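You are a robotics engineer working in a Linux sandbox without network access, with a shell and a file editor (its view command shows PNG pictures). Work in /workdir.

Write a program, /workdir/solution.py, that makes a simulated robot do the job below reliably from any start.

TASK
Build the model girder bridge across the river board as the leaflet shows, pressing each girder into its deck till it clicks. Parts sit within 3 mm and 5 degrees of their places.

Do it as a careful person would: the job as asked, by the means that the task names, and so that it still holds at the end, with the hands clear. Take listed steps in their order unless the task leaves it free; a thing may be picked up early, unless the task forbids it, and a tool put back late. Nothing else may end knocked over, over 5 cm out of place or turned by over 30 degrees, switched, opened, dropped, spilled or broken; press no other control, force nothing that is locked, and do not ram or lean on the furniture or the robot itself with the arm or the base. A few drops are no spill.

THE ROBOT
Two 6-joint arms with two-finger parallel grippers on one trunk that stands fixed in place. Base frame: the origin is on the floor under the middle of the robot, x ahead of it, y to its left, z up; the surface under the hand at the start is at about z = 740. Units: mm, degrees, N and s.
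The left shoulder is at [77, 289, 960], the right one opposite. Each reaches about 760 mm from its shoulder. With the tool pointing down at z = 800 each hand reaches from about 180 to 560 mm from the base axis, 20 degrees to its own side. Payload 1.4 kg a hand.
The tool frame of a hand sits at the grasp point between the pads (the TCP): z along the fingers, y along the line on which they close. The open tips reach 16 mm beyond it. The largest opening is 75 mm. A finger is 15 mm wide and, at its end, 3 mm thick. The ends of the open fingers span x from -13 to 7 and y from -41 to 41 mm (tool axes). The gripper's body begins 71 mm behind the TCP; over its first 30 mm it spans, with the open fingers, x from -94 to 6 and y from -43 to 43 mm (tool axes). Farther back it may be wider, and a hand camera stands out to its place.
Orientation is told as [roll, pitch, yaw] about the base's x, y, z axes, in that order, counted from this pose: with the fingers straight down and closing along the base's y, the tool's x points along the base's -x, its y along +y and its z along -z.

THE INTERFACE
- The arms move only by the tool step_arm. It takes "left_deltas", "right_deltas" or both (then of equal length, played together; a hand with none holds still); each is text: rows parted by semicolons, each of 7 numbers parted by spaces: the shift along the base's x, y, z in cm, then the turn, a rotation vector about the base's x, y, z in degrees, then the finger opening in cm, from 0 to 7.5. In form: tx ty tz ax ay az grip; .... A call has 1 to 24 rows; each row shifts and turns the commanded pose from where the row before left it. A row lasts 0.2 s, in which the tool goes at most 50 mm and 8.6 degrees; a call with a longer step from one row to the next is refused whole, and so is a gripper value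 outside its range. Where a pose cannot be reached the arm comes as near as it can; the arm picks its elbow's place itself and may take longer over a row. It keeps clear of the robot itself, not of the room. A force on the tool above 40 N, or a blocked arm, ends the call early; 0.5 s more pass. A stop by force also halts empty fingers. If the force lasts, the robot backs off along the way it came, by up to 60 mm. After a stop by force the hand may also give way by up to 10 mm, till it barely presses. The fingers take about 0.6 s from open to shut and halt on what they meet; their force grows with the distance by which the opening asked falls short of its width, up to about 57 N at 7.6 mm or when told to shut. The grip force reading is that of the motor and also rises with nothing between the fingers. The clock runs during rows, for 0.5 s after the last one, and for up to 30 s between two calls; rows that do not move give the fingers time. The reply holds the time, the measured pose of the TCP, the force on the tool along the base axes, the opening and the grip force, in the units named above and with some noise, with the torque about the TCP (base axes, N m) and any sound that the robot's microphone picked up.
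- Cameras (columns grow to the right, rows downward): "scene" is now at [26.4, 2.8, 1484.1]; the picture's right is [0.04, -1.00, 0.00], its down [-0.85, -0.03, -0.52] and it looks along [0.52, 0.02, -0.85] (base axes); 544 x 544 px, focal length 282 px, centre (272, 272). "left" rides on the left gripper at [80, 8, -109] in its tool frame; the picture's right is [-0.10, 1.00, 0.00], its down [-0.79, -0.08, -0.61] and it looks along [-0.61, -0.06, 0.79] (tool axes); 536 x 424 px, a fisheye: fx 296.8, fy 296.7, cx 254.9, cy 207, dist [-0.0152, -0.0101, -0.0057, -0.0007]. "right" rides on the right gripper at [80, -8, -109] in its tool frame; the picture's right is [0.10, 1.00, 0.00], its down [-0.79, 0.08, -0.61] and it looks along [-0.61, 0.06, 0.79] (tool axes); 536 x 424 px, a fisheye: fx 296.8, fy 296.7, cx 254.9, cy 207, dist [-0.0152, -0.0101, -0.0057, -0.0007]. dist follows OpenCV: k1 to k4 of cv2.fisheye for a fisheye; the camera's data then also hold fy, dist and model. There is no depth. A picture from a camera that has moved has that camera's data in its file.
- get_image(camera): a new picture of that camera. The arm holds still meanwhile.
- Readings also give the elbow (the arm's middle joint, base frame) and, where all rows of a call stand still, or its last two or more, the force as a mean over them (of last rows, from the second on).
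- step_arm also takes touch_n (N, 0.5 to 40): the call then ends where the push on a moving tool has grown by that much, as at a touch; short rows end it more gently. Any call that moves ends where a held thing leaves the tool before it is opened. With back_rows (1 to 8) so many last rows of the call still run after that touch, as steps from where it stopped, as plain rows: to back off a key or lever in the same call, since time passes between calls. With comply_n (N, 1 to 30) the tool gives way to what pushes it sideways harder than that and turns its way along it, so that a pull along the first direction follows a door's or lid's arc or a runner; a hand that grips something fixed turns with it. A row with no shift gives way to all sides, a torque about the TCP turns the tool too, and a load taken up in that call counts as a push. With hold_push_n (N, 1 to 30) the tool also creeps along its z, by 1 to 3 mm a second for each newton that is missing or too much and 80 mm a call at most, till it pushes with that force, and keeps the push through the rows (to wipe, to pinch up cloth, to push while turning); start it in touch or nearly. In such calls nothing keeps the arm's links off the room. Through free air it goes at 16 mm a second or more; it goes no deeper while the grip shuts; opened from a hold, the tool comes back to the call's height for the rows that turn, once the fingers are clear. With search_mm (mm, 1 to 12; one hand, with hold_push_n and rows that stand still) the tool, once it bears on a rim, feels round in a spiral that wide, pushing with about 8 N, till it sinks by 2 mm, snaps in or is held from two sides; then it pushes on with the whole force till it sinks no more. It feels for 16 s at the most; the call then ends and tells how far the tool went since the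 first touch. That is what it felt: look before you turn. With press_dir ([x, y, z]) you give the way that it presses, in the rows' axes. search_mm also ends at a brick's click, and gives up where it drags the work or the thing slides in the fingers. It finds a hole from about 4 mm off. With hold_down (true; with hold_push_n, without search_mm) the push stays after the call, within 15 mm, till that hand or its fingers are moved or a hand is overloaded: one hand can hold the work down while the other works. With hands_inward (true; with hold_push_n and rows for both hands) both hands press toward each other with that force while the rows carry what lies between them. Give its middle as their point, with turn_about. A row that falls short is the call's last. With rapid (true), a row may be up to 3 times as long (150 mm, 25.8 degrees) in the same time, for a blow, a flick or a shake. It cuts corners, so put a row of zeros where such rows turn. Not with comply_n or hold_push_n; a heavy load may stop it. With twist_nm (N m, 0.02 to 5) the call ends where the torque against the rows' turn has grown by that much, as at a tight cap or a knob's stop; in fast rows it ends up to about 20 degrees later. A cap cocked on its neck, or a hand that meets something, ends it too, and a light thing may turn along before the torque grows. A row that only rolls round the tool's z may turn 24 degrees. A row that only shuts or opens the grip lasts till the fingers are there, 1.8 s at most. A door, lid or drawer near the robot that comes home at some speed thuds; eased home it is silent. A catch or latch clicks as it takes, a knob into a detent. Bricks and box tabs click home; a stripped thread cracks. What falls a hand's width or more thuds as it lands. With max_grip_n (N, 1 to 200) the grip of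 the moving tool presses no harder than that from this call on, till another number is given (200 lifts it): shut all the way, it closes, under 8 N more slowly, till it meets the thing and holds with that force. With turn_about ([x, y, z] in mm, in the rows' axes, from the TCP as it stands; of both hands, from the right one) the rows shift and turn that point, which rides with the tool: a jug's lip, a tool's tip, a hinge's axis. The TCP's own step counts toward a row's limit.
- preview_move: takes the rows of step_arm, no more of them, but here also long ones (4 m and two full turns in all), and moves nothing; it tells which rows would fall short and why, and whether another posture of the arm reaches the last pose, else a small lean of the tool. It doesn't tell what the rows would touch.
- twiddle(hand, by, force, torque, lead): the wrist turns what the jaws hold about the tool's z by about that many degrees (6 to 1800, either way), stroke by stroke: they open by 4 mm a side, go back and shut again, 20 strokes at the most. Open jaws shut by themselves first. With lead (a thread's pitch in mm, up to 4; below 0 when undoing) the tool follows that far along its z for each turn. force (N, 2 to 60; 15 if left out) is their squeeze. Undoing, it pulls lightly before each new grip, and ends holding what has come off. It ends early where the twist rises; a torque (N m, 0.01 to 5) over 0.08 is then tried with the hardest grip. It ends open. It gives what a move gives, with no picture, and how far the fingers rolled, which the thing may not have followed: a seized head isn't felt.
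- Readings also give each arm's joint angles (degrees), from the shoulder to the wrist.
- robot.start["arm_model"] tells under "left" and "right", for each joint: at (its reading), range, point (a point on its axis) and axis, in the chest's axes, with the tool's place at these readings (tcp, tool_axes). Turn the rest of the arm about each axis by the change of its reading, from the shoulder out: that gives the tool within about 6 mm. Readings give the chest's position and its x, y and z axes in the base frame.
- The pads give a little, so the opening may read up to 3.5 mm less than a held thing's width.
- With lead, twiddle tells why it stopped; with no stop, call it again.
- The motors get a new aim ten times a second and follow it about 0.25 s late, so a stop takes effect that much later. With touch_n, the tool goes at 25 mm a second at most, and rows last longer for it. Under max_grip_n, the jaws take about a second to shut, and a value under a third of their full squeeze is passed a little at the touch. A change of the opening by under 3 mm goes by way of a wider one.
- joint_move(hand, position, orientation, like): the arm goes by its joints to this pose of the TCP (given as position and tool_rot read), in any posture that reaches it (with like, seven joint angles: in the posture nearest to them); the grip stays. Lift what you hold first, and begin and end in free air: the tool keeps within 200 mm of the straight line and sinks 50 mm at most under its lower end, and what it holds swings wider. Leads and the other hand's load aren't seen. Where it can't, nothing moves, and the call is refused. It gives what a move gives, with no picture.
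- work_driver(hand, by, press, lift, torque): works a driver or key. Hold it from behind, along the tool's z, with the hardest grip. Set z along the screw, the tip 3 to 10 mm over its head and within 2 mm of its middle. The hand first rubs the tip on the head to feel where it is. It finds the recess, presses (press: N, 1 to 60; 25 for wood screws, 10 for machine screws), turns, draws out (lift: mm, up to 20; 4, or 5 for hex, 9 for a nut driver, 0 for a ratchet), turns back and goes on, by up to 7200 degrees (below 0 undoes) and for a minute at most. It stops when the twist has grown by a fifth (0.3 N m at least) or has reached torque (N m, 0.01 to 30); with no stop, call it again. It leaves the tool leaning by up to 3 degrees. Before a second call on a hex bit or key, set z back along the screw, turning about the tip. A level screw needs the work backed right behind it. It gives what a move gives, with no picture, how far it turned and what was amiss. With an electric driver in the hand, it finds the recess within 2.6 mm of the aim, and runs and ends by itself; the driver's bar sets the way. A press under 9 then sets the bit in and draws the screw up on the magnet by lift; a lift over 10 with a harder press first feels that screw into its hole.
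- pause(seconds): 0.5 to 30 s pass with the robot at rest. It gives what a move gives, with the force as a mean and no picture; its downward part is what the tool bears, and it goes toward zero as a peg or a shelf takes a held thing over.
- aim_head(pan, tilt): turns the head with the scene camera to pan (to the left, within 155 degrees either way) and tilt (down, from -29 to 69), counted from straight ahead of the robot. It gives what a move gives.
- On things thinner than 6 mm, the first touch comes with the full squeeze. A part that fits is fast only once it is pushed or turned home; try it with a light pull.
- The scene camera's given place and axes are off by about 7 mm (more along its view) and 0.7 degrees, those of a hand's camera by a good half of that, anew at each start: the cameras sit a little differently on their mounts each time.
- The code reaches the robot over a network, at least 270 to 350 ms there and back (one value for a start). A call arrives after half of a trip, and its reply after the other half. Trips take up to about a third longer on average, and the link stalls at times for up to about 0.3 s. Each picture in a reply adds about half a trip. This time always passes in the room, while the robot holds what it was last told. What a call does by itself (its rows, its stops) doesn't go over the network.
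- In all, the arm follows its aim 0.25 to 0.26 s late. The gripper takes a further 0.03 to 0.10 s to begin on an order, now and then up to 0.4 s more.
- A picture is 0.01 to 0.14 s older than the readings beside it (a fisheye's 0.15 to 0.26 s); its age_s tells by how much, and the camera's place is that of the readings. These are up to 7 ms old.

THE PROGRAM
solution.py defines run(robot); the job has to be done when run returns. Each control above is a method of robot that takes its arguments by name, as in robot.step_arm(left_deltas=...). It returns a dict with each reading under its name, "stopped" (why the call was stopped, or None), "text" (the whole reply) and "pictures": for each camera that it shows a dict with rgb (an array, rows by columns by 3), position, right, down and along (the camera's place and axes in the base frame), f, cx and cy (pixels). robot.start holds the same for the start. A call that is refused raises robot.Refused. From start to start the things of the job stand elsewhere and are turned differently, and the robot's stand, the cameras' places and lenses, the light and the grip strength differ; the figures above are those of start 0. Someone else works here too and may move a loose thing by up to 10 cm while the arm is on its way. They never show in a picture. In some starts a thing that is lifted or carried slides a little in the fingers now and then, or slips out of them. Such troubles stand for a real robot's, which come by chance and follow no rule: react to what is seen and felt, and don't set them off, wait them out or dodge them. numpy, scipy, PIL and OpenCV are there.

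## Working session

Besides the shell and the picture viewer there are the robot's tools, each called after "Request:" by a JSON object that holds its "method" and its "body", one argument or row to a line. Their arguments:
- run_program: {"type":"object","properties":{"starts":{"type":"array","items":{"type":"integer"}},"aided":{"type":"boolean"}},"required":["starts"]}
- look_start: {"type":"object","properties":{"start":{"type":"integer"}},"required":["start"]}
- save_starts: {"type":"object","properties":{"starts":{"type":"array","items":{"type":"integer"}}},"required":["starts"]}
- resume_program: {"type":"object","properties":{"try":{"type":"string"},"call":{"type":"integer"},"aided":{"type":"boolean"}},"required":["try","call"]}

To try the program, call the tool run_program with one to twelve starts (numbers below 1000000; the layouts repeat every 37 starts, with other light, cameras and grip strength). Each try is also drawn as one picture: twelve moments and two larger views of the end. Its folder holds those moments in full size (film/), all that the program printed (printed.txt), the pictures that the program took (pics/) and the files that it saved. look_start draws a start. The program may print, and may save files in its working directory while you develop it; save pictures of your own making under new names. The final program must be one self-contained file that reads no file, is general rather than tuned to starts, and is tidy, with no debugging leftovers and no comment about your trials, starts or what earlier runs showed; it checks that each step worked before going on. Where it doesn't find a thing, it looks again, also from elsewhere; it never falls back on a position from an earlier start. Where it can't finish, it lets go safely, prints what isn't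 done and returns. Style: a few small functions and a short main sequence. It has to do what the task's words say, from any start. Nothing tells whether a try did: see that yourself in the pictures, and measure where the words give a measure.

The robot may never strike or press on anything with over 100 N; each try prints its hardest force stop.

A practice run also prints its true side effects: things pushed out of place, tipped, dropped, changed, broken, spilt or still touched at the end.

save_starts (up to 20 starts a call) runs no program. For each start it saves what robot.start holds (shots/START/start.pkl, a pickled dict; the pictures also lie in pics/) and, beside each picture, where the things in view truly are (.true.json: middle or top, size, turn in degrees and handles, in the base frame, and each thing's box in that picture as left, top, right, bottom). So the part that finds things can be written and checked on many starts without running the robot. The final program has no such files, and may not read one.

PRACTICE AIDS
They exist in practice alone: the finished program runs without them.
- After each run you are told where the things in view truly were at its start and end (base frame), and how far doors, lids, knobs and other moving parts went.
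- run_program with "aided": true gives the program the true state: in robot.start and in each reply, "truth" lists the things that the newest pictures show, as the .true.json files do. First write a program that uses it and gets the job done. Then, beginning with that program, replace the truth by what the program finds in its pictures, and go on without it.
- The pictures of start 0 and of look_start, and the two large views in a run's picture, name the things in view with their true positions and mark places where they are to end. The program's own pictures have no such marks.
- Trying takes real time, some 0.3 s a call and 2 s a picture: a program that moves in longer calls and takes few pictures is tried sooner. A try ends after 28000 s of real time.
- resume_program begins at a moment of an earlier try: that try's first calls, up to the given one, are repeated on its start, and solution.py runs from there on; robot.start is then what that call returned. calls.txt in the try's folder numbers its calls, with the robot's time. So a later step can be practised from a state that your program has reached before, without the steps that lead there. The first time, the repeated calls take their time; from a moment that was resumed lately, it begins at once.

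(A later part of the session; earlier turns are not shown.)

```bash
cd /workdir && cat src/80_skills.py src/85_boards.py src/87_mishaps.py src/90_job.py
```

```text
# ---------------------------------------------------------------- taking and placing

def check(site, eyes, *parts, wary=False):
    """Brings the places of the parts up to date by the given hands' cameras. If wary, it also looks round for loose ones."""
    if any(arm.held and not arm.holds() for arm in site.arms):
        raise Trouble(f'the {site.part.name} slipped out of the fingers')
    views = [look(arm) for arm in eyes]
    for part in parts:
        before = part.pose()
        seen = [wary and not part.parent and find(site, view, part, middle_of(part), 110) or see(site, view, part)
                for view in views]
        moved = norm(gap(before, part.pose())[:3]) > 20 and not isinstance(part.parent, Arm)
        if moved or not (any(seen) or part.seated):
            raise Trouble(f'the {part.name} is not where it was')


def watch(part):
    """Brings the free hand to where its camera sees the held part from the side."""
    return gaze(part.parent.other, middle_of(part), 250, 30, held=part)


def cheapest(site, part, costs):
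    """The arm and the grasp with the least cost."""
    if costs.min() == np.inf:
        raise Trouble(f'the {part.name} cannot be reached')
    side, grasp = part.tried = np.unravel_index(costs.argmin(), costs.shape)
    return site.arms[side], grasp


def guide(site, arm, part, grasp):
    """Guides the open hand onto a part by eye."""
    def tool(way):
        return backed(part.pose() @ part.kind.grasps[grasp], way)

    make_way(arm)
    arm.opening = part.kind.openings[grasp]
    arm.swing(tool(50))
    check(site, [arm], *[site.rack] * (part.parent is site.rack), part, wary=True)
    for way in 22, 0:
        arm.move(tool(way))
        check(site, [arm], part)
    arm.move(tool(0))


def pinch(site, arm, part, grasp):
    guide(site, arm, part, grasp)
    arm.grip(0, part.kind.squeeze)
    if not arm.grips(part, grasp):
        raise Trouble(f'the fingers missed the {part.name}')


def let_go(arm):
    """Opens the hand and draws it back."""
    arm.relax()
    arm.held = None
    arm.grip(arm.width + 16)
    arm.slide(backed(arm.pose(), 55))


def pick(site, part, costs):
    """Takes a part from where it lies, or from the other hand."""
    arm, grasp = cheapest(site, part, costs)
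    pinch(site, arm, part, grasp)
    part.attach(arm, 1.5)
    arm.held, part.grasp = part, grasp
    if arm.other.held:
        let_go(arm.other)
    else:
        arm.slide(raised(arm.pose(), 28))
    if part.name != 'girder':
        check(site, [arm], part)


class Landing:
    """The setting down of a held part onto a place on a base."""

    def __init__(self, site, part, base, place, depth):
        self.site, self.part, self.base, self.place, self.depth = site, part, base, place, depth
        self.arm, self.eyes, self.aim = part.parent, [part.parent], np.zeros(2)

    def tool(self, height, aside=(0, 0), tilt=(0, 0)):
        return self.base.pose() @ self.place @ pose((*self.aim + aside, height), spin('xy', tilt)) @ inv(self.part.local)

    def pushing(self, tool, force):
        """The command under which the part, at this tool pose, presses down with a force."""
        return self.arm.joints_for(tool) + self.arm.strain((tool @ self.part.local)[:3, 3], (0, 0, -force))

    def miss(self, eyes):
        """Looks how far the part is off its place."""
        check(self.site, eyes, *dict.fromkeys([self.site.river, self.base, self.part]))
        return gap(np.eye(4), inv(self.base.pose() @ self.place) @ self.part.pose())

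    def approach(self):
        make_way(self.arm)
        self.arm.swing(self.tool(self.depth + 22))
        if self.part.name not in MASONRY:
            self.eyes.insert(0, watch(self.part))
        check(self.site, self.eyes[:1], self.site.river, self.part, wary=True)

    def hover(self, height, *slant):
        self.arm.slide(self.tool(height + 8, *slant))
        self.miss(self.eyes)
        for above in 4.5, 2, 0:
            self.arm.move(self.tool(height + above, *slant), 99)

    def lower(self):
        self.hover(self.depth + 1.5)
        self.arm.go(self.arm.joints_for(self.tool(-4)), pace=3)

    def feed(self, side):
        """Lowers a girder lightly: straight, or tilted to a side and drawn along till its tabs catch in their slots."""
        ahead = abs(side) * np.sign(self.part.local[2, 1])
        drag, tilt = 2 * np.array([side, ahead]), np.array([-2.5 * ahead, 5 * side])
        low = self.depth + 2.4 * abs(side)
        self.hover(low + 1.5, -drag, tilt)
        tools = (self.tool(low, -drag, tilt), self.tool(low - 1, 1.5 * drag, tilt),
                 self.tool(self.depth - 2, 1.5 * drag, tilt * (0, 1)), self.tool(self.depth - 3))
        keys = [self.arm.rest] + [self.pushing(tool, 1.7) for tool in tools]
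        self.arm.play(np.vstack([np.linspace(a, b, 4 + 2 * abs(side))[1:] for a, b in zip(keys, keys[1:])]))

    def press(self):
        """Presses a girder down, harder and harder, till it clicks or is seen to be all the way down."""
        self.aim = np.zeros(2)
        for force in 3, 7, 14:
            if not self.part.clicked:
                self.arm.go(self.pushing(self.tool(0), force), pace=5)
        self.part.clicked = self.part.clicked or self.miss(self.eyes[:1])[2] < 1.8

    def settle(self, attempt):
        """One try at getting the part all the way down. A miss shifts the aim of the next."""
        girder = self.part.name == 'girder'
        side = (0, 1, 0, -1)[attempt % 4] * girder
        self.feed(side) if girder else self.lower()
        miss = np.zeros(6) if self.part.clicked else self.miss(self.eyes[:1])
        if girder and miss[2] < self.depth - .5:
            self.press()
        elif not side:
            self.aim = np.clip(.6 * (self.aim - miss[:2]), -1.5, 1.5)
        self.arm.relax()
        return self.part.clicked if girder else miss[2] < 2.5

    def release(self):
        """Lets go, and makes sure that the part has stayed behind."""
        arm, part, hold = self.arm, self.part, self.part.local
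        part.attach(self.site.river, 1)
        let_go(arm)
        try:
            self.miss(self.eyes[:1])
        except Trouble:
            arm.grip(0, part.kind.squeeze)
            if arm.grips(part, part.grasp):
                arm.held = part
                part.attach(arm, 3, hold)
            raise


def set_down(site, part, base, place, depth):
    landing = Landing(site, part, base, place, depth)
    landing.approach()
    if not any(landing.settle(attempt) for attempt in range(10)):
        raise Trouble(f'the {part.name} does not go onto its place')
    landing.release()


def hand_over(site, part, route, place):
    giver = part.parent
    make_way(giver)
    giver.swing(place @ inv(part.local))
    check(site, [watch(part)], part)
    costs = meeting_costs(site, part, part.pose()[None])[:, 0] + route.onward + part.kind.clash[part.grasp]
    costs[site.arms.index(giver)] = np.inf
    pick(site, part, costs)


def filled(site, name, base, seat):
    """Whether a part sits right on a seat. If so, it counts as built in from now on."""
    for part in site.parts[name]:
        for turn in part.kind.turns:
            place = base.pose() @ seat @ flat(0, 0, 0, turn)
            near = (norm(gap(place, part.pose()).reshape(2, 3), axis=1) < (2.7 + 3 * part.clicked, 4)).all()
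            if near and part.known and not isinstance(part.parent, Arm) and (part.clicked or name != 'girder'):
                part.attach(site.river, .3, inv(site.river.pose()) @ place)
                part.seated = True
                return True
    return False


def install(site, name, base, seat):
    """Brings the handiest part of a kind to a seat on a base."""
    def pick_costs(part):
        return hold_costs(site, part, part.pose()[None])[:, 0] + route.onward

    if not any(arm.held for arm in site.arms):
        search(site, site.parts[name])
    if filled(site, name, base, seat):
        return
    parts = [part for part in site.parts[name] if part.known and not (part.seated or part.clicked)]
    if not parts:
        raise Trouble(f'no {name} was found')
    route = Route(site, parts[0], base, seat)
    site.part = part = min(parts, key=lambda part: -1 if isinstance(part.parent, Arm) else pick_costs(part).min())
    for _ in range(5):
        if not isinstance(part.parent, Arm):
            pick(site, part, pick_costs(part))
        stop, place = route.stops[route.options[site.arms.index(part.parent), :, part.grasp].argmin()]
        if stop == 'meeting':
            hand_over(site, part, route, place)
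        elif stop == 'rest':
            set_down(site, part, site.river, place, 0)
            part.attach(None, 1)
        else:
            set_down(site, part, base, place, part.kind.depth)
            break
    if not filled(site, name, base, seat):
        raise Trouble(f'the {name} does not sit right')
# ---------------------------------------------------------------- moving the boards

def drag(site, arm, board, goal):
    """Slides a board along x step by step, with a force that grows while it sticks."""
    start, way, force = arm.pose(), np.sign(goal - board.pose()[0, 3]), 1.5
    for _ in range(24):
        before, step = arm.pose(), min(way * (goal - board.pose()[0, 3]), 9 - 3 * way)
        if step < 2.5:
            return
        tool = pose((before[0, 3] - start[0, 3] + way * step, 0, 0)) @ start
        arm.go(arm.joints_for(tool) + arm.strain(before[:3, 3], force * np.array([way, 0, .25 * (way > 0)])), pace=20)
        moved = gap(before, arm.pose())[:3] * (1, 1, 0)
        force = min(force + 1.5 * (way * moved[0] < step / 2), 13)
        board.local = pose(moved) @ board.local
        check(site, [arm], board)


def shift(site, board, *goals):
    """Slides a board to each of the goals in turn. It is held by a peg or a rail, or else pushed at its side."""
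    kind, site.part, way = board.kind, board, goals[0] - board.pose()[0, 3]
    costs = hold_costs(site, board, board.pose()[None])[:, 0] + kind.costs + kind.doubts
    costs += [effort(arm, pose((way, 0, 0)) @ board.pose() @ kind.grasps) for arm in site.arms]
    if board is site.river:
        costs += np.where(kind.firm == (way < 0), 5 * np.abs(kind.grasps[:, 0, 1]) + 3 * kind.grasps[:, 2, 2], np.inf)
    arm, grasp = cheapest(site, board, costs)
    (pinch if kind.firm[grasp] else guide)(site, arm, board, grasp)
    for goal in goals:
        drag(site, arm, board, goal)
    let_go(arm)
    if abs(board.pose()[0, 3] - goals[-1]) > 14:
        raise Trouble(f'the {board.name} does not slide')


def draw_near(site, board, wish):
    """Draws a far board toward the wished x, and a little back again to leave room beside it.

    Where that is near enough, it goes no farther than it may stay.
    """
    home = board.home[0, 3]
    goal = max(wish, home - (40 if home < wish + 75 else 80))
    if board.known and board.pose()[0, 3] > goal + 18:
        shift(site, board, goal - 8, goal)


def put_back(site, board):
    if board.known and board.pose()[0, 3] < board.home[0, 3] - 47:
        shift(site, board, board.home[0, 3] - 32)
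# ---------------------------------------------------------------- mishaps

def relocate(site, part):
    part.attach(None, 2)
    part.known = find(site, gaze_at(site, part), part, middle_of(part), 120) or part is site.river
    return part.known


def give_up_rack(site):
    """Without the rack, its girders have to be looked for one by one."""
    for girder in site.rack.group()[1:]:
        girder.attach(None, 2)
        girder.known = False


def recover(site):
    """Brings the hands clear after a mishap, and looks for the part in work unless a hand still holds it."""
    part = site.part
    part.doubt_grasp()
    for arm in site.arms:
        if arm.opening < 75 and (part.clicked or not arm.holds()):
            let_go(arm)
    for arm in site.arms:
        if arm.held:
            arm.relax()
            return arm.slide(raised(arm.pose(), 25))
    if site.rack in (part, part.parent) and not relocate(site, site.rack):
        give_up_rack(site)
    elif not (part.seated or part.parent is site.rack and see(site, gaze_at(site, part), part)):
        relocate(site, part)


def persist(site, action, *jobs):
    """Does an action for each job. After a mishap it recovers and tries again, with empty hands on another job first."""
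    waiting, mishaps, shaken = list(jobs), 0, False
    while waiting:
        try:
            if shaken:
                recover(site)
                if not any(arm.held for arm in site.arms):
                    waiting.append(waiting.pop(0))
            shaken = False
            action(site, *waiting[0])
            waiting.pop(0)
        except Trouble as trouble:
            mishaps, shaken = mishaps + 1, True
            if mishaps > 12:
                raise
            print(f'Trying again: {trouble}.')


def lay_aside(site, arm):
    """Lowers the held part over a free spot nearby."""
    points = carry(arm.held.pose(), arm.held.points[::3])
    shifts = grid(range(-200, 1, 40), range(-160, 161, 40), [TABLE + 14 - points[:, 2].min()])
    tools = pose(shifts) @ arm.pose()
    room = np.minimum(hand_room(tools, arm.width, site.obstacles()), clearance(points + shifts[:, None], site.obstacles()))
    tool = tools[(effort(arm, tools) - room + norm(shifts, axis=1) / 100).argmin()]
    arm.swing(raised(tool, 30))
    arm.slide(raised(tool, -8))


def withdraw(site):
    """Empties both hands and takes them away from the work."""
    for arm in site.arms:
        with suppress(Trouble):
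            if arm.holds() and not arm.held.clicked:
                lay_aside(site, arm)
        with suppress(Trouble):
            if arm.held or arm.opening == 0:
                let_go(arm)
            park(arm)
# ---------------------------------------------------------------- the job

def get_bearings(site):
    """Measures where each camera sits on its hand, finds the river board, and learns each arm's errors from it."""
    river = site.river
    for arm in site.arms:
        site.match(View(site.robot.start['pictures'][arm.name], arm.camera), [arm.hand], .2)
    for arm in site.arms:
        park(arm)
    for pan, tilt in (0, 55), (15, 50), (-15, 60):
        site.robot.aim_head(pan=pan, tilt=tilt)
        picture = site.robot.get_image(camera='scene')['pictures']['scene']
        site.head.parent.local = camera_pose(picture)
        river.known = find(site, View(picture, site.head), river, (550, 0), 200)
        if river.known:
            break
    else:
        raise Trouble('the river board was not found')
    site.leaflet.local = pose(river.pose()[:3, 3])
    for arm in site.arms:
        for y, way, lean, turn in (40, 330, 10, 0), (150, 220, 10, -50), (150, 220, 10, 50), (90, 200, 40, 0):
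            see(site, look(gaze(arm, carry(river.pose(), (0, y * arm.side, 20)), way, lean, turn)), river)
    river.home = river.pose()


def survey(site, names, x, y):
    """Finds the loose parts of some kinds, starting where the kit keeps them beside the river board."""
    parts = [part for name in names for part in site.parts[name] if not part.known]
    for part in parts:
        part.local = site.river.home @ pose((x, y, 0))
    search(site, parts)


def find_rack(site):
    for x, girder in zip((-75, -25, 25, 75), site.parts['girder']):
        girder.attach(site.rack, (.5, 2, .3, .2, 1.5, .3), flat(x, 0, 7))
        girder.known = True
    survey(site, ['rack'], -100, -370)
    site.rack.home = site.rack.pose()
    if not site.rack.known:
        give_up_rack(site)


def inspect(site):
    """Looks over the whole bridge with both hands."""
    unseen = [part for parts in site.parts.values() for part in parts if part.seated]
    for arm in site.arms:
        for y, lean in (50, 45), (140, 20):
            view = look(gaze(arm, carry(site.river.pose(), (0, y * arm.side, 90)), 260, lean))
            see(site, view, site.river)
            unseen = [part for part in unseen if not see(site, view, part)]
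    if unseen:
        raise Trouble(f'the {unseen[0].name} is not seen in its place')


def build(site):
    """The steps of the leaflet: abutments and footing, pier, decks, far girders, near girders, bracings."""
    def girders(x):
        return [('girder', deck, flat(x * np.sign(deck.local[0, 0]), 0, 2)) for deck in decks]

    river, rack = site.river, site.rack
    persist(site, draw_near, (river, 535))
    persist(site, find_rack, ())
    persist(site, survey, (['deck', 'bracing'], -200, 0), (MASONRY, -130, 370))
    persist(site, install, ('abutment', river, flat(0, -182.6, 20, 180)), ('abutment', river, flat(0, 182.6, 20)),
            ('footing', river, flat(0, 0, 20)))
    persist(site, install, ('pier', river, flat(0, 0, 40)))
    persist(site, install, *[('deck', river, flat(0, 92 * sign, 76)) for sign in SIGNS])
    decks = sorted(site.parts['deck'], key=lambda deck: deck.local[1, 3])
    persist(site, install, *girders(23.5))
    persist(site, draw_near, (rack, 480))
    persist(site, install, *girders(-23.5))
    persist(site, install, *[('bracing', deck, flat(0, 0, 75)) for deck in decks])
    persist(site, put_back, [rack], [river])


def run(robot):
    site = Site(robot)
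    try:
        get_bearings(site)
        build(site)
        inspect(site)
        print('The bridge is built.')
    except (Trouble, robot.Refused) as trouble:
        missing = [part.name for parts in list(site.parts.values())[2:] for part in parts if not part.seated]
        print(f'Stopped, as {trouble}. Not yet built in: {", ".join(missing) or "nothing"}.')
    finally:
        withdraw(site)
```

```bash
cd /workdir && cat src/10_geometry.py src/30_pictures.py src/40_filter.py dev/hooks.py build.sh
```

```text
"""Builds the model girder bridge.

One filter holds the places of all parts and the errors of both arms and all cameras; every picture refines it by
matching the edges of the parts' known shapes. Lengths are in mm, angles in degrees. The frame of a part has x across
the bridge, y along it and z up from the middle of its foot.
"""
import itertools
from contextlib import suppress
from functools import lru_cache

import cv2
import numpy as np
from numpy.linalg import inv, norm
from scipy.linalg import block_diag
from scipy.ndimage import gaussian_filter1d
from scipy.spatial import ConvexHull
from scipy.spatial.transform import Rotation

TABLE = 740.
SIGNS = (-1, 1)
DOWN = np.diag([-1., 1, -1])
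RANDOM = np.random.default_rng(0)


class Trouble(Exception):
    """A step did not work."""


# ---------------------------------------------------------------- geometry

def spin(axes, angles):
    return Rotation.from_euler(axes, angles, degrees=True).as_matrix()


def pose(shift=(0, 0, 0), turn=np.eye(3)):
    """A pose as a 4 x 4 matrix, or a stack of them."""
    result = np.zeros(np.broadcast_shapes(np.shape(shift)[:-1], turn.shape[:-2]) + (4, 4))
    result[..., :3, :3], result[..., :3, 3], result[..., 3, 3] = turn, shift, 1
    return result


def flat(x, y, z, yaw=0):
    return pose((x, y, z), spin('z', yaw))


def raised(place, height):
    return pose((0, 0, height)) @ place


def carry(place, points):
    return np.asarray(points, float) @ place[:3, :3].T + place[:3, 3]


def unit(vectors):
    return vectors / (norm(vectors, axis=-1, keepdims=True) + 1e-12)


def yaw_of(place):
    return np.degrees(np.arctan2(place[1, 0], place[0, 0]))


def twist(change):
    return pose(change[:3], Rotation.from_rotvec(change[3:], degrees=True).as_matrix())


def gap(start, end):
    """The shift and the rotation vector, in the outer axes, that lead from one pose to the other."""
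    turn = Rotation.from_matrix(end[:3, :3] @ start[:3, :3].T).as_rotvec(degrees=True)
    return np.r_[end[:3, 3] - start[:3, 3], turn]


def backed(tool, way):
    return tool @ pose((0, 0, -way))


def grid(*values):
    return np.array(list(itertools.product(*values)), float)


def adjoint(place):
    """Turns a small motion in a frame's own axes into one about the outer origin."""
    turn = place[:3, :3]
    return np.block([[turn, np.radians(np.cross(place[:3, 3], turn.T)).T], [np.zeros((3, 3)), turn]])


# ---------------------------------------------------------------- pictures

def camera_pose(picture):
    axes = np.array([picture['right'], picture['down'], picture['along']]).T
    return pose(picture['position'], Rotation.from_matrix(axes).as_matrix())


def sample(image, pixels):
    pixels = pixels.astype(np.float32)
    return cv2.remap(image, pixels[..., 0], pixels[..., 1], cv2.INTER_LINEAR, borderMode=cv2.BORDER_REPLICATE)


def likeness(colours, paint):
    """From 0 to 1: how well colours suit a material."""
    model = COLOURS[paint]
    return (1 + (((colours[..., :3] - model[..., :3]) / model[..., 4:7]) ** 2).sum(-1) / 6) ** -2.5


class View:
    """A picture with its lens, the place of its camera and its colours as measured against the table top."""

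    def __init__(self, picture, camera, covers=()):
        self.lens, self.camera, self.place = picture, camera, camera.pose()
        self.centre = np.array([picture['cx'], picture['cy']])
        self.focal = np.array([picture['f'], picture.get('fy', picture['f'])])
        self.bend = [*picture['dist'][::-1], 1] if 'dist' in picture else None
        self.rgb = cv2.GaussianBlur(picture['rgb'].astype(np.float32), (0, 0), .6)
        self.hidden = self.blind_spots(covers)
        logs, bright = np.log(self.rgb + 3), np.log(self.rgb.mean(2) + 3)
        grain = cv2.GaussianBlur(np.abs(bright - cv2.medianBlur(bright, 5)), (0, 0), 2.5)
        self.colours = np.dstack([logs[..., 0] - logs[..., 1], logs[..., 2] - logs[..., 1], bright, np.log(grain + 1e-3)])
        camera.tint = self.table_tint() if camera.tint is None else camera.tint
        self.colours -= np.float32([*camera.tint, np.percentile(bright[~self.hidden], 70), 0])

    def cover(self, mask, corners):
        """Marks the pixels of a convex shape whose corners are given in the camera's axes."""
        if corners[:, 2].min() > 0:
            cv2.fillConvexPoly(mask, cv2.convexHull(self.pixels(corners).round().astype(np.int32)), 1)

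    def blind_spots(self, covers):
        """The pixels outside the lens's circle or behind the given solids of the camera's own hand."""
        hidden = np.zeros(self.rgb.shape[:2], np.uint8)
        hidden[[0, -1]] = hidden[:, [0, -1]] = 1
        hidden[cv2.blur(self.rgb.max(2), (3, 3)) < 6] = 1
        for solid in covers:
            self.cover(hidden, carry(inv(self.camera.local), solid.corners))
        if self.bend:
            hidden[int(self.pixels(carry(inv(self.camera.local), (6.5, 0, -52)))[1]):] = 1
        return cv2.dilate(hidden, np.ones((7, 7), np.uint8)) > 0

    def table_tint(self):
        """The commonest colour where the picture shows the table top."""
        rows, columns = np.nonzero(~self.hidden & (self.colours[..., 2] > 4.2) & (self.colours[..., 2] < 5.5))
        x, y, _ = self.ground(np.c_[columns, rows], TABLE).T
        tints = cv2.blur(self.colours, (3, 3))[rows, columns, :2][(x > 330) & (x < 750) & (np.abs(y) < 650)]
        counts, reds, blues = np.histogram2d(*tints.T, bins=80, range=[(-.2, .3), (-.35, .2)])
        red, blue = np.unravel_index(cv2.GaussianBlur(counts, (0, 0), 2).argmax(), counts.shape)
        return np.median(tints[norm(tints - (reds[red], blues[blue]), axis=1) < .04], axis=0)

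    def pixels(self, points):
        """Projects points given in the camera's axes."""
        radius = np.hypot(points[..., :1], points[..., 1:2]) + 1e-9
        if self.bend:
            angle = np.arctan2(radius, points[..., 2:])
            scale = angle * np.polyval(self.bend, np.minimum(angle, 1.3) ** 2) / radius
        else:
            scale = 1 / np.maximum(points[..., 2:], 1e-3)
        return self.centre + self.focal * scale * points[..., :2]

    def project(self, points):
        return self.pixels(carry(inv(self.place), points))

    def rays(self, pixels):
        offset = (pixels - self.centre) / self.focal
        angle = radius = norm(offset, axis=-1, keepdims=True) + 1e-9
        for _ in range(8):
            angle = radius / np.polyval(self.bend, np.minimum(angle, 1.3) ** 2) if self.bend else np.arctan(radius)
        return np.concatenate([offset * np.sin(angle) / radius, np.cos(angle)], -1) @ self.place[:3, :3].T

    def ground(self, pixels, height):
        rays = self.rays(pixels)
        return self.place[:3, 3] + rays * (height - self.place[2, 3]) / np.minimum(rays[:, 2:], -1e-3)

    def index(self, pixels):
        column, row = np.moveaxis(np.clip(pixels + .5, 0, np.array(self.hidden.shape[::-1]) - 1).astype(int), -1, 0)
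        return row, column

    def odds(self, bodies):
        """Per pixel and material: the odds of that material against any. The bodies' own pixels tell nothing."""
        deviation = (((self.colours[:, :, None] - COLOURS[:, :4]) / COLOURS[:, 4:]) ** 2).sum(-1)
        density = (1 + deviation / 6) ** -5 / COLOURS[:, 4:].prod(-1)
        blank = self.hidden.astype(np.uint8)
        for body in [body for body in bodies if body.parent is not self.camera.parent]:
            for solid in body.solids:
                self.cover(blank, carry(inv(self.place) @ body.pose(), solid.corners))
        return np.where(blank[..., None], .6, density / density.mean(-1, keepdims=True)).astype(np.float32)

    def outline(self, body, bodies):
        """The visible points of a body where two materials meet, with their normals in the picture and the materials."""
        place = body.pose()
        points = carry(place, body.points)
        pixels = self.project(points)
        along = self.project(points + .1 * body.steps @ place[:3, :3].T) - pixels
        thinned = np.arange(len(points)) * .618 % 1 < norm(along, axis=1) * 10 / 3
        keep = thinned & ~self.hidden[self.index(pixels)]
        points, pixels, normals = points[keep], pixels[keep], unit(along[keep]) @ [[0, 1], [-1, 0]]
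        eye = self.place[:3, 3]
        depth, paint, _ = cast(eye, self.rays(np.vstack([pixels - .03 * normals, pixels + .03 * normals])), bodies)
        paint = paint.reshape(2, -1).T
        keep = (np.abs(depth.reshape(2, -1).min(0) - norm(points - eye, axis=1)) < .6) & (paint[:, 0] != paint[:, 1])
        return points[keep], normals[keep], paint[keep]

    def edges(self, points, normals, paint, reach):
        """Along each normal, in half pixels: where edges lie, and how well each suits the expected materials."""
        offsets = np.arange(-reach - 3, reach + 3.1, .5)
        lines = self.project(points)[:, None] + offsets[:, None] * normals[:, None]
        aside = (normals @ [[0, 1.5], [-1.5, 0]])[:, None]
        left, middle, right = (sample(self.rgb, lines + i * aside) for i in (-1, 0, 1))
        mean = (left + middle + right) / 3
        across, along = (np.sqrt(g.mean(-1) ** 2 + 3 * ((g - g.mean(-1, keepdims=True)) ** 2).sum(-1))
                         for g in (np.gradient(mean, .5, axis=1), (right - left) / 3))
        before, after = np.roll(across, 1, 1), np.roll(across, -1, 1)
        peak = (across > before) & (across >= after) & ~self.hidden[self.index(lines)]
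        offsets = offsets + peak * .25 * (after - before) / np.maximum(2 * across - before - after, 1e-6)
        sharp = across ** 2 / (across ** 2 + 2 * along ** 2 + (.02 * (mean.mean(-1) + 12)) ** 2)
        colours = (sample(self.colours, lines + .7 * aside) + sample(self.colours, lines - .7 * aside)) / 2
        suits = [np.where(side > 0, likeness(colours, side), 1) for side in (paint[:, :1], paint[:, 1:])]
        proper, swapped = (np.prod([np.maximum(np.roll(suit, 3 * i, 1), np.roll(suit, 5 * i, 1))
                                    for suit, i in zip(suits, order)], axis=0) for order in ((1, -1), (-1, 1)))
        return offsets[:, 6:-6], (peak * sharp * proper / np.sqrt(proper + swapped + 1e-9))[:, 6:-6]


# ---------------------------------------------------------------- the filter

class Frame:
    """A pose that rides on a parent frame and is known to within some spread."""

    def __init__(self, world, parent, local, spread):
        self.world, self.parent, self.local = world, parent, local
        self.slot = np.arange(len(spread)) + len(world.cov)
        world.cov = block_diag(world.cov, np.diag(np.square(spread)))
        world.frames.append(self)

    def pose(self):
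        return self.parent.pose() @ self.local if self.parent else self.local

    def motions(self):
        """How the frame moves with each of its own unknowns."""
        return adjoint(self.pose())

    def jacobian(self):
        result = self.parent.jacobian() if self.parent else np.zeros((6, len(self.world.cov)))
        result[:, self.slot] += self.motions()
        return result

    def correct(self, change):
        self.local = self.local @ twist(change)

    def loosen(self, spread):
        self.world.cov[self.slot, self.slot] += np.square(spread)

    def attach(self, parent, spread, local=None):
        """Puts the frame on another parent: where it is, or at the given place."""
        if local is None:
            local = inv(parent.pose()) @ self.pose() if parent else self.pose()
        self.parent, self.local = parent, local
        self.world.cov[self.slot] = self.world.cov[:, self.slot] = 0
        self.loosen(spread)


class Camera(Frame):
    tint = None


class Body(Frame):
    """A thing with a shape. It counts in pictures and in plans once it is known."""

    def __init__(self, world, name, solids, parent=None):
        super().__init__(world, parent, np.eye(4), np.zeros(6))
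        self.name, self.solids, self.known = name, solids, parent is not None
        self.points, self.steps = edge_points(solids, 2.5)


def rough_fit(slopes, strength, reach, prior):
    """A random search, from coarse to fine, for the change that brings most outline points onto edges."""
    some = RANDOM.permutation(len(slopes))[:300]
    _, gains, ways = np.linalg.svd(slopes[some], full_matrices=False)
    ways, gains = ways[:9], gains[:9] / np.sqrt(len(some))
    slopes, prior = slopes[some] @ ways.T, ways @ prior
    mean, cov = np.zeros(len(ways)), np.diag(np.minimum(1, reach / 3 / (gains + 1e-9)) ** 2)
    for blur in np.geomspace(max(reach / 5, 1.2), 1.2, 6):
        tries = np.vstack([mean, RANDOM.multivariate_normal(mean, cov, 1200, method='cholesky')])
        reward = np.log(.15 + 5 * blur * gaussian_filter1d(strength[some], 2 * blur, axis=1, mode='constant'))
        at = np.clip(2 * (tries @ slopes.T + reach) + .5, 0, strength.shape[1] - 1).astype(int)
        score = .3 * reward[np.arange(len(some)), at].sum(1) - .5 * ((tries - prior) ** 2).sum(1)
        best = tries[np.argsort(-score)[:40]]
        mean, cov = best[:10].mean(0), 1.2 * np.cov(best.T) + .05 * cov
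    return mean @ ways


def fine_fit(slopes, offsets, strength, reach, prior, change, fuzz):
    """Draws each outline point to the edges near it. Gives the change, its covariance and each point's support."""
    for window in np.geomspace(min(reach / 2, 3), max(reach / 8, .6), 6):
        pull = strength * np.exp(-.5 * ((offsets - (slopes @ change)[:, None]) / window) ** 2)
        total = pull.sum(1) + 1e-12
        support = total / (total + .15)
        weighted = slopes.T * support / (4 * window ** 2 + fuzz ** 2)
        cov = inv(np.eye(len(prior)) + weighted @ slopes)
        change = cov @ (prior + weighted @ ((pull * offsets).sum(1) / total))
    return change, cov, support


class World:
    """All frames, and the joint covariance of their errors."""

    def __init__(self):
        self.frames, self.cov = [], np.zeros((0, 0))

    def bodies(self):
        return [frame for frame in self.frames if isinstance(frame, Body) and frame.known]

    def state(self):
        return self.cov.copy(), [(frame.parent, frame.local) for frame in self.frames]

    def restore(self, state):
        self.cov = state[0].copy()
        for frame, (parent, local) in zip(self.frames, state[1]):
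            frame.parent, frame.local = parent, local

    def linearise(self, view, bodies):
        """The outline points of the bodies, and how they move across their edges with each unknown."""
        view.place, own, rows = view.camera.pose(), view.camera.jacobian(), []
        scene = list(dict.fromkeys(self.bodies() + bodies))
        for body in bodies:
            points, normals, paint = view.outline(body, scene)
            pixels = view.project(points)
            slope = np.stack([((view.project(points + step) - pixels) * normals).sum(1) * 10 for step in .1 * np.eye(3)], 1)
            slopes = np.hstack([slope, np.radians(np.cross(points, slope))]) @ (body.jacobian() - own)
            rows.append((points, normals, paint, slopes, .25 * norm(slope, axis=1)))
        return [np.concatenate(column) for column in zip(*rows)]

    def match(self, view, bodies, least=.4):
        """Refines the filter by the bodies' edges in a view, if a large enough share of them fits.

        Gives the number of fitting points beyond that share.
        """
        before = self.state()
        values, vectors = np.linalg.eigh(self.cov)
        root = (vectors * np.sqrt(np.abs(values)))[:, values > 1e-7]
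        prior, reach = np.zeros(root.shape[1]), None
        for _ in range(5):
            points, normals, paint, slopes, fuzz = self.linearise(view, bodies)
            if len(points) < 15:
                self.support = np.zeros(15)
                break
            slopes = slopes @ root
            reach = reach or int(np.clip(2.5 * np.percentile(norm(slopes, axis=1), 80), 4, 60))
            offsets, strength = view.edges(points, normals, paint, reach)
            change = rough_fit(slopes, strength, reach, prior) if reach > 5 else np.zeros(len(prior))
            change, cov, self.support = fine_fit(slopes, offsets, strength, reach, prior, change, fuzz)
            for frame in self.frames:
                frame.correct(root[frame.slot] @ change)
            prior, self.cov = prior - change, root @ cov @ root.T
            if reach == 2:
                break
            reach = max(2, (reach + 2) // 3)
        merit = (self.support - least).sum()
        if merit <= 0:
            self.restore(before)
        view.place = view.camera.pose()
        return merit
# ================= dev hooks
import pickle as _pk, time as _time, os as _os
np.set_printoptions(precision=2,suppress=True,linewidth=200,formatter={'float':lambda v:('%.1f'%v).replace('-0.0','0').replace('.0','')})
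class D: truth={}; calls=0; n=0; views=[]; t=0; view=None; cheat=False; site=None; t0=_time.process_time(); log=[]; draw=True
NAMES={'river board':'river board','rack':'girder board','abutment':'stone abutment','footing':'pointed pier footing','pier':'stone pier','deck':'bridge deck','girder':'lattice girder','bracing':'top bracing'}
_logf=open('log.txt','w'); _print=print
def print(*a,**k): _print(*a,**k,file=_logf,flush=True)
class Spy:
    def __init__(s,robot): s.r=robot; s.start=robot.start; s.Refused=robot.Refused
    def __getattr__(s,name):
        def call(**k):
            r=getattr(s.r,name)(**k); D.calls+=1; D.t=r.get('t',D.t)
            if r.get('truth'): D.truth=r['truth']
            if r.get('stopped'): print('   STOP',D.calls,r['stopped'])
            extra=[l for l in r['text'].split('\n') if not l.startswith(('t:','left_','right_','chest','head','taken','left joints','right joints'))]
            if extra: print('   TEXT',D.calls,extra)
            return r
        return call
def true_poses(name):
    out=[]
    for t in D.truth:
        if t['name']==NAMES[name]:
            out.append(flat(*t['centre'][:2],t['foot_top_z'][0],t['yaw']+90))
    return out
def overlay(view):
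    site=D.site; im=cv2.resize(np.clip(view.lens['rgb']*min(2.,200/np.percentile(view.lens['rgb'],95)),0,255).astype('u1'),None,fx=2,fy=2,interpolation=cv2.INTER_CUBIC)
    for pts,col in getattr(view,'marks',[]):
        for u,v in pts:
            cv2.circle(im,(int((u*2+.5)*8),int((v*2+.5)*8)),7,col,-1,cv2.LINE_AA,3)
    cv2.putText(im,'%d %s'%(view.no,getattr(view,'said','')),(5,im.shape[0]-8),0,.6,(255,255,0),2)
    cv2.imwrite('o%03d.jpg'%view.no,im[...,::-1],[1,85])
_vinit=View.__init__
def _init(s,picture,camera,covers=()):
    _vinit(s,picture,camera,covers); s.no=D.calls; s.marks=[]; s.said=''
    if not D.calls: s.no=900+D.n; D.n+=1
    s.rec=dict(no=s.no,picture=picture,place=s.place,local=camera.local,tint=camera.tint,truth=D.truth,fits=[],arm=getattr(camera.parent,'name',None),joints=getattr(camera.parent,'joints',None),width=getattr(camera.parent,'width',None))
    D.views.append(s.rec)
View.__init__=_init
_match=World.match
def _m(s,view,bodies,least=.4):
    q=_match(s,view,bodies,least); D.log.append('%.2f/%d'%(s.support.mean(),q)); return q
World.match=_m
def terr(part):
    P=part.pose(); best=None
    for t in D.truth:
        if t['name']==NAMES[part.name]:
            c=carry(P,np.mean([np.min([s.low for s in part.solids],0),np.max([s.high for s in part.solids],0)],0)); d=c-t['centre']
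            if best is None or norm(d)<norm(best[:3]): best=np.r_[d,(yaw_of(P)-t['yaw'])%180-90].round(1)
    return best
_choose=choose
def choose(site,view,b,options,least):
    D.log=[]; before=inv(view.camera.pose())@b.pose(); C=view.camera.pose()
    ok=_choose(site,view,b,options,least); view.place=view.camera.pose(); after=inv(view.place)@b.pose()
    print('  #%d %s %s %s d%s err%s'%(view.no,b.name,'ok' if ok else 'NO',' '.join(D.log),gap(C@before,C@after).round(1),terr(b) if ok else ''))
    bodies=b.group(); view.rec['place']=view.place; view.rec['fits'].append((b.name,ok,[(x.name,x.pose()) for x in bodies])); view.rec['bodies']=[(x.name,x.pose()) for x in dict.fromkeys(site.bodies()+[b]*ok)]
    if D.draw:
        for x in bodies if ok or b.known else []: view.marks.append((view.project(view.outline(x,list(dict.fromkeys(site.bodies()+bodies)))[0]),(0,255,0) if ok else (255,0,255)))
        view.said+=' %s%s'%(b.name[:5],'' if ok else '?'); overlay(view)
    return ok
_move=Arm.move
def _mv(s,tool,*a,**k):
    c=D.calls; r=_move(s,tool,*a,**k); print('  move',s.name,D.calls,'calls',D.calls-c,'miss',gap(s.pose(),tool).round(1)); return r
Arm.move=_mv
_swing=Arm.swing
def _sw(s,tool,*a,**k):
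    r=_swing(s,tool,*a,**k); print('  swing',s.name,D.calls,'at',tool[:3,3],'miss',gap(s.pose(),tool),'q',s.joints.round(0)); return r
Arm.swing=_sw
_sinit=Site.__init__
def _si(s,robot): _sinit(s,robot); D.site=s
Site.__init__=_si
_run=run
def run(robot):
    robot=Spy(robot); _pk.dump(robot.start,open('start.pkl','wb'))
    try: (globals().get('trial') or _run)(robot)
    except Exception as e:
        import traceback; print(traceback.format_exc()); _print('ENDED',repr(e)[:150])
    finally:
        for v in D.views: v['picture']=dict(v['picture'],rgb=cv2.imencode('.jpg',v['picture']['rgb'],[1,96])[1])
        _pk.dump(D.views,open('views.pkl','wb')); _print('calls',D.calls,'t',D.t,'cpu %.0f'%(_time.process_time()-D.t0))
        if D.site:
            for a in D.site.arms: print(a.name,gap(a.foot,a.parent.pose()),a.local,gap(a.bracket,a.camera.local))

_install=install
def install(site,name,base,seat):
    print('== install',name,seat[:3,3],'call',D.calls,'t',D.t,'cpu %.0f'%(_time.process_time()-D.t0)); return _install(site,name,base,seat)

class Abort(Exception): pass
_recover=recover; D.troubles=0
def recover(site):
    D.troubles+=1
    print('   TRUTH',[(t['centre'],t['yaw'],t['tilt']) for t in D.truth if t['name']==NAMES[site.part.name]])
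    if D.troubles>5 or D.calls>950: raise Abort('too many troubles')
    _recover(site)
    print('   TRUTH',[(t['centre'],t['yaw'],t['tilt']) for t in D.truth if t['name']==NAMES[site.part.name]])
_search=search; D.lost=0
def search(site,parts):
    _search(site,parts)
    if not all(p.known for p in parts):
        D.lost+=1; print('   LOST',[p.name for p in parts if not p.known])
        if D.lost>1: raise Abort('not found')

_cheapest=cheapest
def cheapest(site,part,costs):
    arm,g=_cheapest(site,part,costs); G=part.kind.grasps[g]
    print('  take',part.name,arm.name,g,costs.min().round(1),carry(G,PAD),*(part.pose()@G)[:3,:3].T[[0,2]]); return arm,g
_miss=Landing.miss
def _ms(s,eyes):
    m=_miss(s,eyes); print('   miss',D.calls,m,s.arm.force); return m
Landing.miss=_ms
_settle=Landing.settle
def _st(s,n):
    r=_settle(s,n); print('   settle',n,r,s.aim); return r
Landing.settle=_st
_drag=drag
def drag(site,arm,board,goal):
    c=D.calls; _drag(site,arm,board,goal); print('   dragged',board.name,'goal %.0f'%goal,board.pose()[:3,3],'yaw %.1f'%yaw_of(board.pose()),'calls',D.calls-c,arm.rest-arm.joints,arm.force,arm.pose()[:3,3])
_withdraw=withdraw
def withdraw(site):
    import sys
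    if sys.exc_info()[0] is None: _withdraw(site)
    _print('troubles',D.troubles,'seated',sum(p.seated for ps in site.parts.values() for p in ps))
#!/bin/bash
# ./build.sh         -> final solution.py ; ./build.sh dev [extra.py] -> with hooks
cd /workdir
python - "$@" <<'PY'
import sys,glob
src='\n\n'.join(open(f).read().rstrip('\n')+'\n' for f in sorted(glob.glob('src/*.py')))
open('dev/core.py','w').write(src)
if len(sys.argv)>1:
    src+='\n\n'+open('dev/hooks.py').read()
    for f in sys.argv[2:]: src+='\n\n'+open(f).read()
open('solution.py','w').write(src)
PY
```

```bash
cd /workdir && cat src/20_shapes.py; ls runs | tail -20
```

```text
# ---------------------------------------------------------------- shapes

# Per material, measured against the table top: log red/green, log blue/green, log brightness and log texture,
# first their means and then their spreads.
MATERIALS = {
    'other': (0, 0, -.3, -3.5, .4, .4, .9, 1.2),
    'table': (0, 0, -.05, -5.5, .02, .03, .3, .6),
    'wood': (.15, -.23, -.03, -5.3, .045, .08, .3, .8),
    'grass': (-.17, -.56, -.48, -4, .04, .08, .3, .5),
    'water': (-.26, .07, -.55, -5.1, .06, .06, .35, .6),
    'sand': (.09, -.13, -.08, -4.5, .04, .07, .3, .5),
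    'timber': (.21, -.31, -.5, -3.7, .08, .12, .4, .7),
    'stone': (.13, -.21, -.32, -3.5, .035, .06, .35, .55),
    'grey': (.02, .02, -.21, -4.6, .025, .035, .25, .9),
    'track': (.09, -.06, -.75, -2.1, .06, .08, .4, .5),
    'brass': (.12, -.12, -.35, -2.1, .05, .08, .4, .4),
    'hole': (.1, -.05, -1, -2.3, .25, .15, .6, .7),
    'red': (.92, -.21, -.7, -3.3, .18, .11, .4, .9),
    'black': (.03, .03, -1.1, -3.8, .12, .12, .45, .8),
}
PAINT = {name: number for number, name in enumerate(MATERIALS)}
COLOURS = np.array(list(MATERIALS.values()), np.float32)


class Solid:
    """A convex piece of a body."""

    def __init__(self, corners, side, top=None):
        self.corners = corners = np.array(corners, float)
        hull = ConvexHull(corners)
        self.planes = hull.equations[np.unique(hull.equations.round(4) + 0., axis=0, return_index=True)[1]]
        touch = np.abs(corners @ self.planes[:, :3].T + self.planes[:, 3]) < 1e-3
        self.edges = [corners[[i, j]] for i, j in itertools.combinations(hull.vertices, 2)
                      if (touch[i] & touch[j]).sum() > 1]
        self.paint = np.where(self.planes[:, 2] > .99, PAINT[top or side], PAINT[side])
        self.triangles = corners[hull.simplices]
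        self.low, self.high = corners.min(0), corners.max(0)
        self.middle, self.radius = (self.low + self.high) / 2, norm(self.high - self.low) / 2


def prism(outline, low, high, *paints):
    return Solid([(x, y, z) for x, y in outline for z in (low, high)], *paints)


def block(x, y, width, length, low, high, *paints):
    return prism([(x + i * width / 2, y + j * length / 2) for i in SIGNS for j in SIGNS], low, high, *paints)


def bar(start, end, width):
    side = unit(np.subtract(end, start)) @ [[0, 1], [-1, 0]] * width / 2
    return [start + side, start - side, end + side, end - side]


def ring(x, y, radius):
    return [(x + radius * np.cos(a), y + radius * np.sin(a)) for a in np.radians(np.arange(0, 360, 45))]


def peg(x, y, z, height=9):
    levels = (3, 0), (3, height - 3), (1.6, height)
    return Solid([(*point, z + rise) for radius, rise in levels for point in ring(x, y, radius)], 'timber')


def masonry(length, width, height):
    return [block(0, 0, length - 1.4, width - 2, 0, height - 3, 'stone'), block(0, 0, length, width, height - 3, height, 'grey')]


def river_shape():
    def strip(xs, sign, inner, outer, paint):
        shore = [(x, sign * y - 5.2 * np.sin(x / 20.2) * (y < 230)) for x in xs for y in (inner, outer)]
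        return prism(shore, 19.99, 20.01, paint)

    cuts = np.linspace(-75, 75, 11)
    bands = (140.2, 152.5, 'sand'), (152.5, 230, 'grass')
    return ([block(0, 0, 150, 460, 1.4, 20, 'timber', 'water')]
            + [strip(xs, sign, *band) for xs in zip(cuts, cuts[1:]) for sign in SIGNS for band in bands]
            + [peg(22 * i, 182.6 * j, 20, 10) for i in SIGNS for j in (-1, 0, 1)])


def abutment_shape():
    return masonry(76, 40, 56) + [block(0, 11.5, 74.2, 15, 56, 66, 'stone'), peg(0, -6.5, 56)]


def footing_shape():
    points = [prism([(37.3 * i, 20), (37.3 * i, -20), (58 * i, 0)], 0, 17, 'stone') for i in SIGNS]
    return masonry(76, 42, 20) + points + [peg(22 * i, 0, 20) for i in SIGNS]


def pier_shape():
    return masonry(68, 34, 36) + [peg(0, 8.7 * i, 36) for i in SIGNS]


def deck_shape():
    return ([block(0, 0, 58, 183, 0, 10, 'grey'), block(0, 0, 30.2, 178, 10, 12, 'track')]
            + [block(23.5 * i, 55 * j, 5.8, 14.8, 9.99, 10.01, 'hole') for i in SIGNS for j in SIGNS]
            + [block(8.7 * i, 0, 1.4, 182, 12, 15, 'brass') for i in SIGNS])


def girder_shape():
    def strut(foot, head):
        return Solid([(x, y, z) for y, z in bar((foot, 10.8), (head, 67.4), 4.4) for x in (-2, 2)], 'red')

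    struts = (78.3, 52.5), (26, 51.7), (26.3, .3)
    return ([block(0, 0, 5, 170, 8, 14, 'red'), block(0, 0, 5, 107.4, 62, 73, 'red')]
            + [block(0, 55 * i, 5, 14, 0, 8, 'red') for i in SIGNS]
            + [block(0, 42 * i, 2.7, 2.7, 73, 80, 'red') for i in SIGNS]
            + [strut(foot * i, head * i) for foot, head in struts for i in SIGNS])


def bracing_shape():
    return ([block(23.65 * i, 0, 10.7, 100, 0, 8, 'red') for i in SIGNS]
            + [prism(ring(23.6 * i, 42 * j, 2.3), 7.99, 8.01, 'hole') for i in SIGNS for j in SIGNS]
            + [block(0, y, 36.6, 5.8, 1, 7, 'red') for y in (-47.1, 0, 47.1)]
            + [prism(bar((-18.3 * i, 1.8 * j), (18.3 * i, 45.5 * j), 3), 4, 5.5, 'red') for i in SIGNS for j in SIGNS])


def rack_shape():
    rails = [block(x + 5 * i, 0, 3, 80, 6, 20.5, 'wood') for x in (-75, -25, 25, 75) for i in SIGNS]
    return [block(0, 0, 199, 189, 0, 6, 'wood')] + rails


@lru_cache
def hand_shape(opening):
    """A hand in the tool frame. Fingers are told by cross sections: z, x of the back, y of the inner and outer face."""
    sections = ((16, -5.1, 0, 1.1), (10, -12.1, 0, 2.6), (-12, -29.2, .4, 6.5), (-25, -40.4, 1.1, 11.9),
                (-50, -52, 2.2, 22.2), (-70, -52, 2.6, 23))

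    def corners(sign, z, back, inner, outer):
        outline = (6.5, inner), (6.5, outer), (back, inner), ((back + 6.5) / 2, .75 * outer + .25 * inner)
        return [(x, sign * (opening / 2 + y), z) for x, y in outline]

    return ([Solid(corners(sign, *a) + corners(sign, *b), 'black')
             for a, b in zip(sections, sections[1:]) for sign in SIGNS]
            + [block(x, 0, 36, 94, -105, -68, 'black') for x in (-80, -44, -8)]
            + [block(-44, 0, 80, 94, -200, -105, 'black'), block(33, 0, 60, 24, -130, -100, 'black'),
               block(82, 0, 38, 48, -130, -92, 'black')])


def link_shapes():
    """The forearm and the wrist, roughly, in the frames of their joints."""
    cube = grid(SIGNS, SIGNS, SIGNS) * 40
    return [Solid(np.vstack([cube, cube + (245, 0, 60)]), 'other')], [block(35, 0, 140, 70, -40, 80, 'black')]


def edge_points(solids, spacing):
    """Points along all edges, and the step from each to the next."""
    points, steps = [], []
    for start, end in (edge for solid in solids for edge in solid.edges):
        count = int(norm(end - start) / spacing + .3)
        points += [start + (end - start) * (i + .5) / count for i in range(count)]
        steps += [(end - start) / max(count, 1)] * count
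    return np.array(points), np.array(steps)


def face_points(solids, count=400):
    """Random points on the outer faces: place, normal times area, and material."""
    corners = np.concatenate([solid.triangles for solid in solids])
    areas = np.cross(corners[:, 1] - corners[:, 0], corners[:, 2] - corners[:, 0]) / 2
    owners = np.repeat(solids, [len(solid.triangles) for solid in solids])
    chosen = RANDOM.choice(len(corners), count, p=norm(areas, axis=1) / norm(areas, axis=1).sum())
    points = (RANDOM.dirichlet((1, 1, 1), count)[:, None] @ corners[chosen])[:, 0]
    faces = [(solid.planes @ np.r_[point, 1]).argmax() for solid, point in zip(owners[chosen], points)]
    normals = np.array([solid.planes[face, :3] for solid, face in zip(owners[chosen], faces)])
    paint = np.array([solid.paint[face] for solid, face in zip(owners[chosen], faces)])
    outside = np.c_[points + .005 * normals, np.ones(count)].T
    free = np.min([(solid.planes @ outside).max(0) for solid in solids], 0) > 0
    return points[free], normals[free] * norm(areas, axis=1).sum() / count, paint[free]


def distance(points, solids):
    """How far points lie outside the solids, up to 30 mm."""
    result = np.full(points.shape[:-1], 30.)
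    low, high = np.min([solid.low for solid in solids], 0), np.max([solid.high for solid in solids], 0)
    near = ((points > low - 30) & (points < high + 30)).all(-1)
    if near.any():
        points = np.c_[points[near], np.ones(near.sum())].T
        result[near] = np.min([(solid.planes @ points).max(0) for solid in solids if solid.high[2] - solid.low[2] > .1], 0)
    return np.minimum(result, 30)


def hand_skin():
    """Points all over the shut hand, and how each moves as the hand opens."""
    fingers, rest = hand_shape(0)[:10], hand_shape(0)[10:]
    finger = np.vstack([edge_points(fingers[1::2], 12)[0]] + [solid.corners for solid in fingers[1::2]])
    finger = np.unique(finger, axis=0)
    rest = np.unique(np.vstack([edge_points(rest, 22)[0]] + [solid.corners for solid in rest]), axis=0)
    jaws = np.repeat([.5, -.5, 0], [len(finger), len(finger), len(rest)])
    return np.vstack([finger, finger * (1, -1, 1), rest]), np.outer(jaws, (0, 1, 0))


HAND_SKIN, HAND_JAWS = hand_skin()


def cast(eye, rays, bodies):
    """Where rays first meet the bodies: distance, material and the face's normal."""
    depth, paint, normal = np.full(len(rays), 1e9), np.zeros(len(rays), int), np.zeros((len(rays), 3))
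    for body in bodies:
        place = body.pose()
        origin, ways = carry(inv(place), eye), rays @ place[:3, :3]
        for solid in body.solids:
            toward = solid.middle - origin
            outside = toward @ toward - solid.radius ** 2
            near = np.flatnonzero(ways @ toward > (np.sqrt(outside) if outside > 0 else -1e9))
            if len(near):
                rate = ways[near] @ solid.planes[:, :3].T + 1e-12
                reach = -(solid.planes @ np.r_[origin, 1]) / rate
                entries = np.where(rate < 0, reach, -1e9)
                entry, face = entries.max(1), entries.argmax(1)
                hit = (entry > 0) & (entry < np.where(rate > 0, reach, 1e9).min(1)) & (entry < depth[near])
                near, face = near[hit], face[hit]
                depth[near], paint[near] = entry[hit], solid.paint[face]
                normal[near] = solid.planes[face, :3] @ place[:3, :3].T
    return depth, paint, normal


015_start18
016_start18
017_start18
018_start18
019_start0
019_start4
020_start0
020_start4
021_start13
021_start22
021_start4
021_start5
022_start1
022_start22
022_start26
022_start4
023_start1
023_start26
023_start4
023_start5
```

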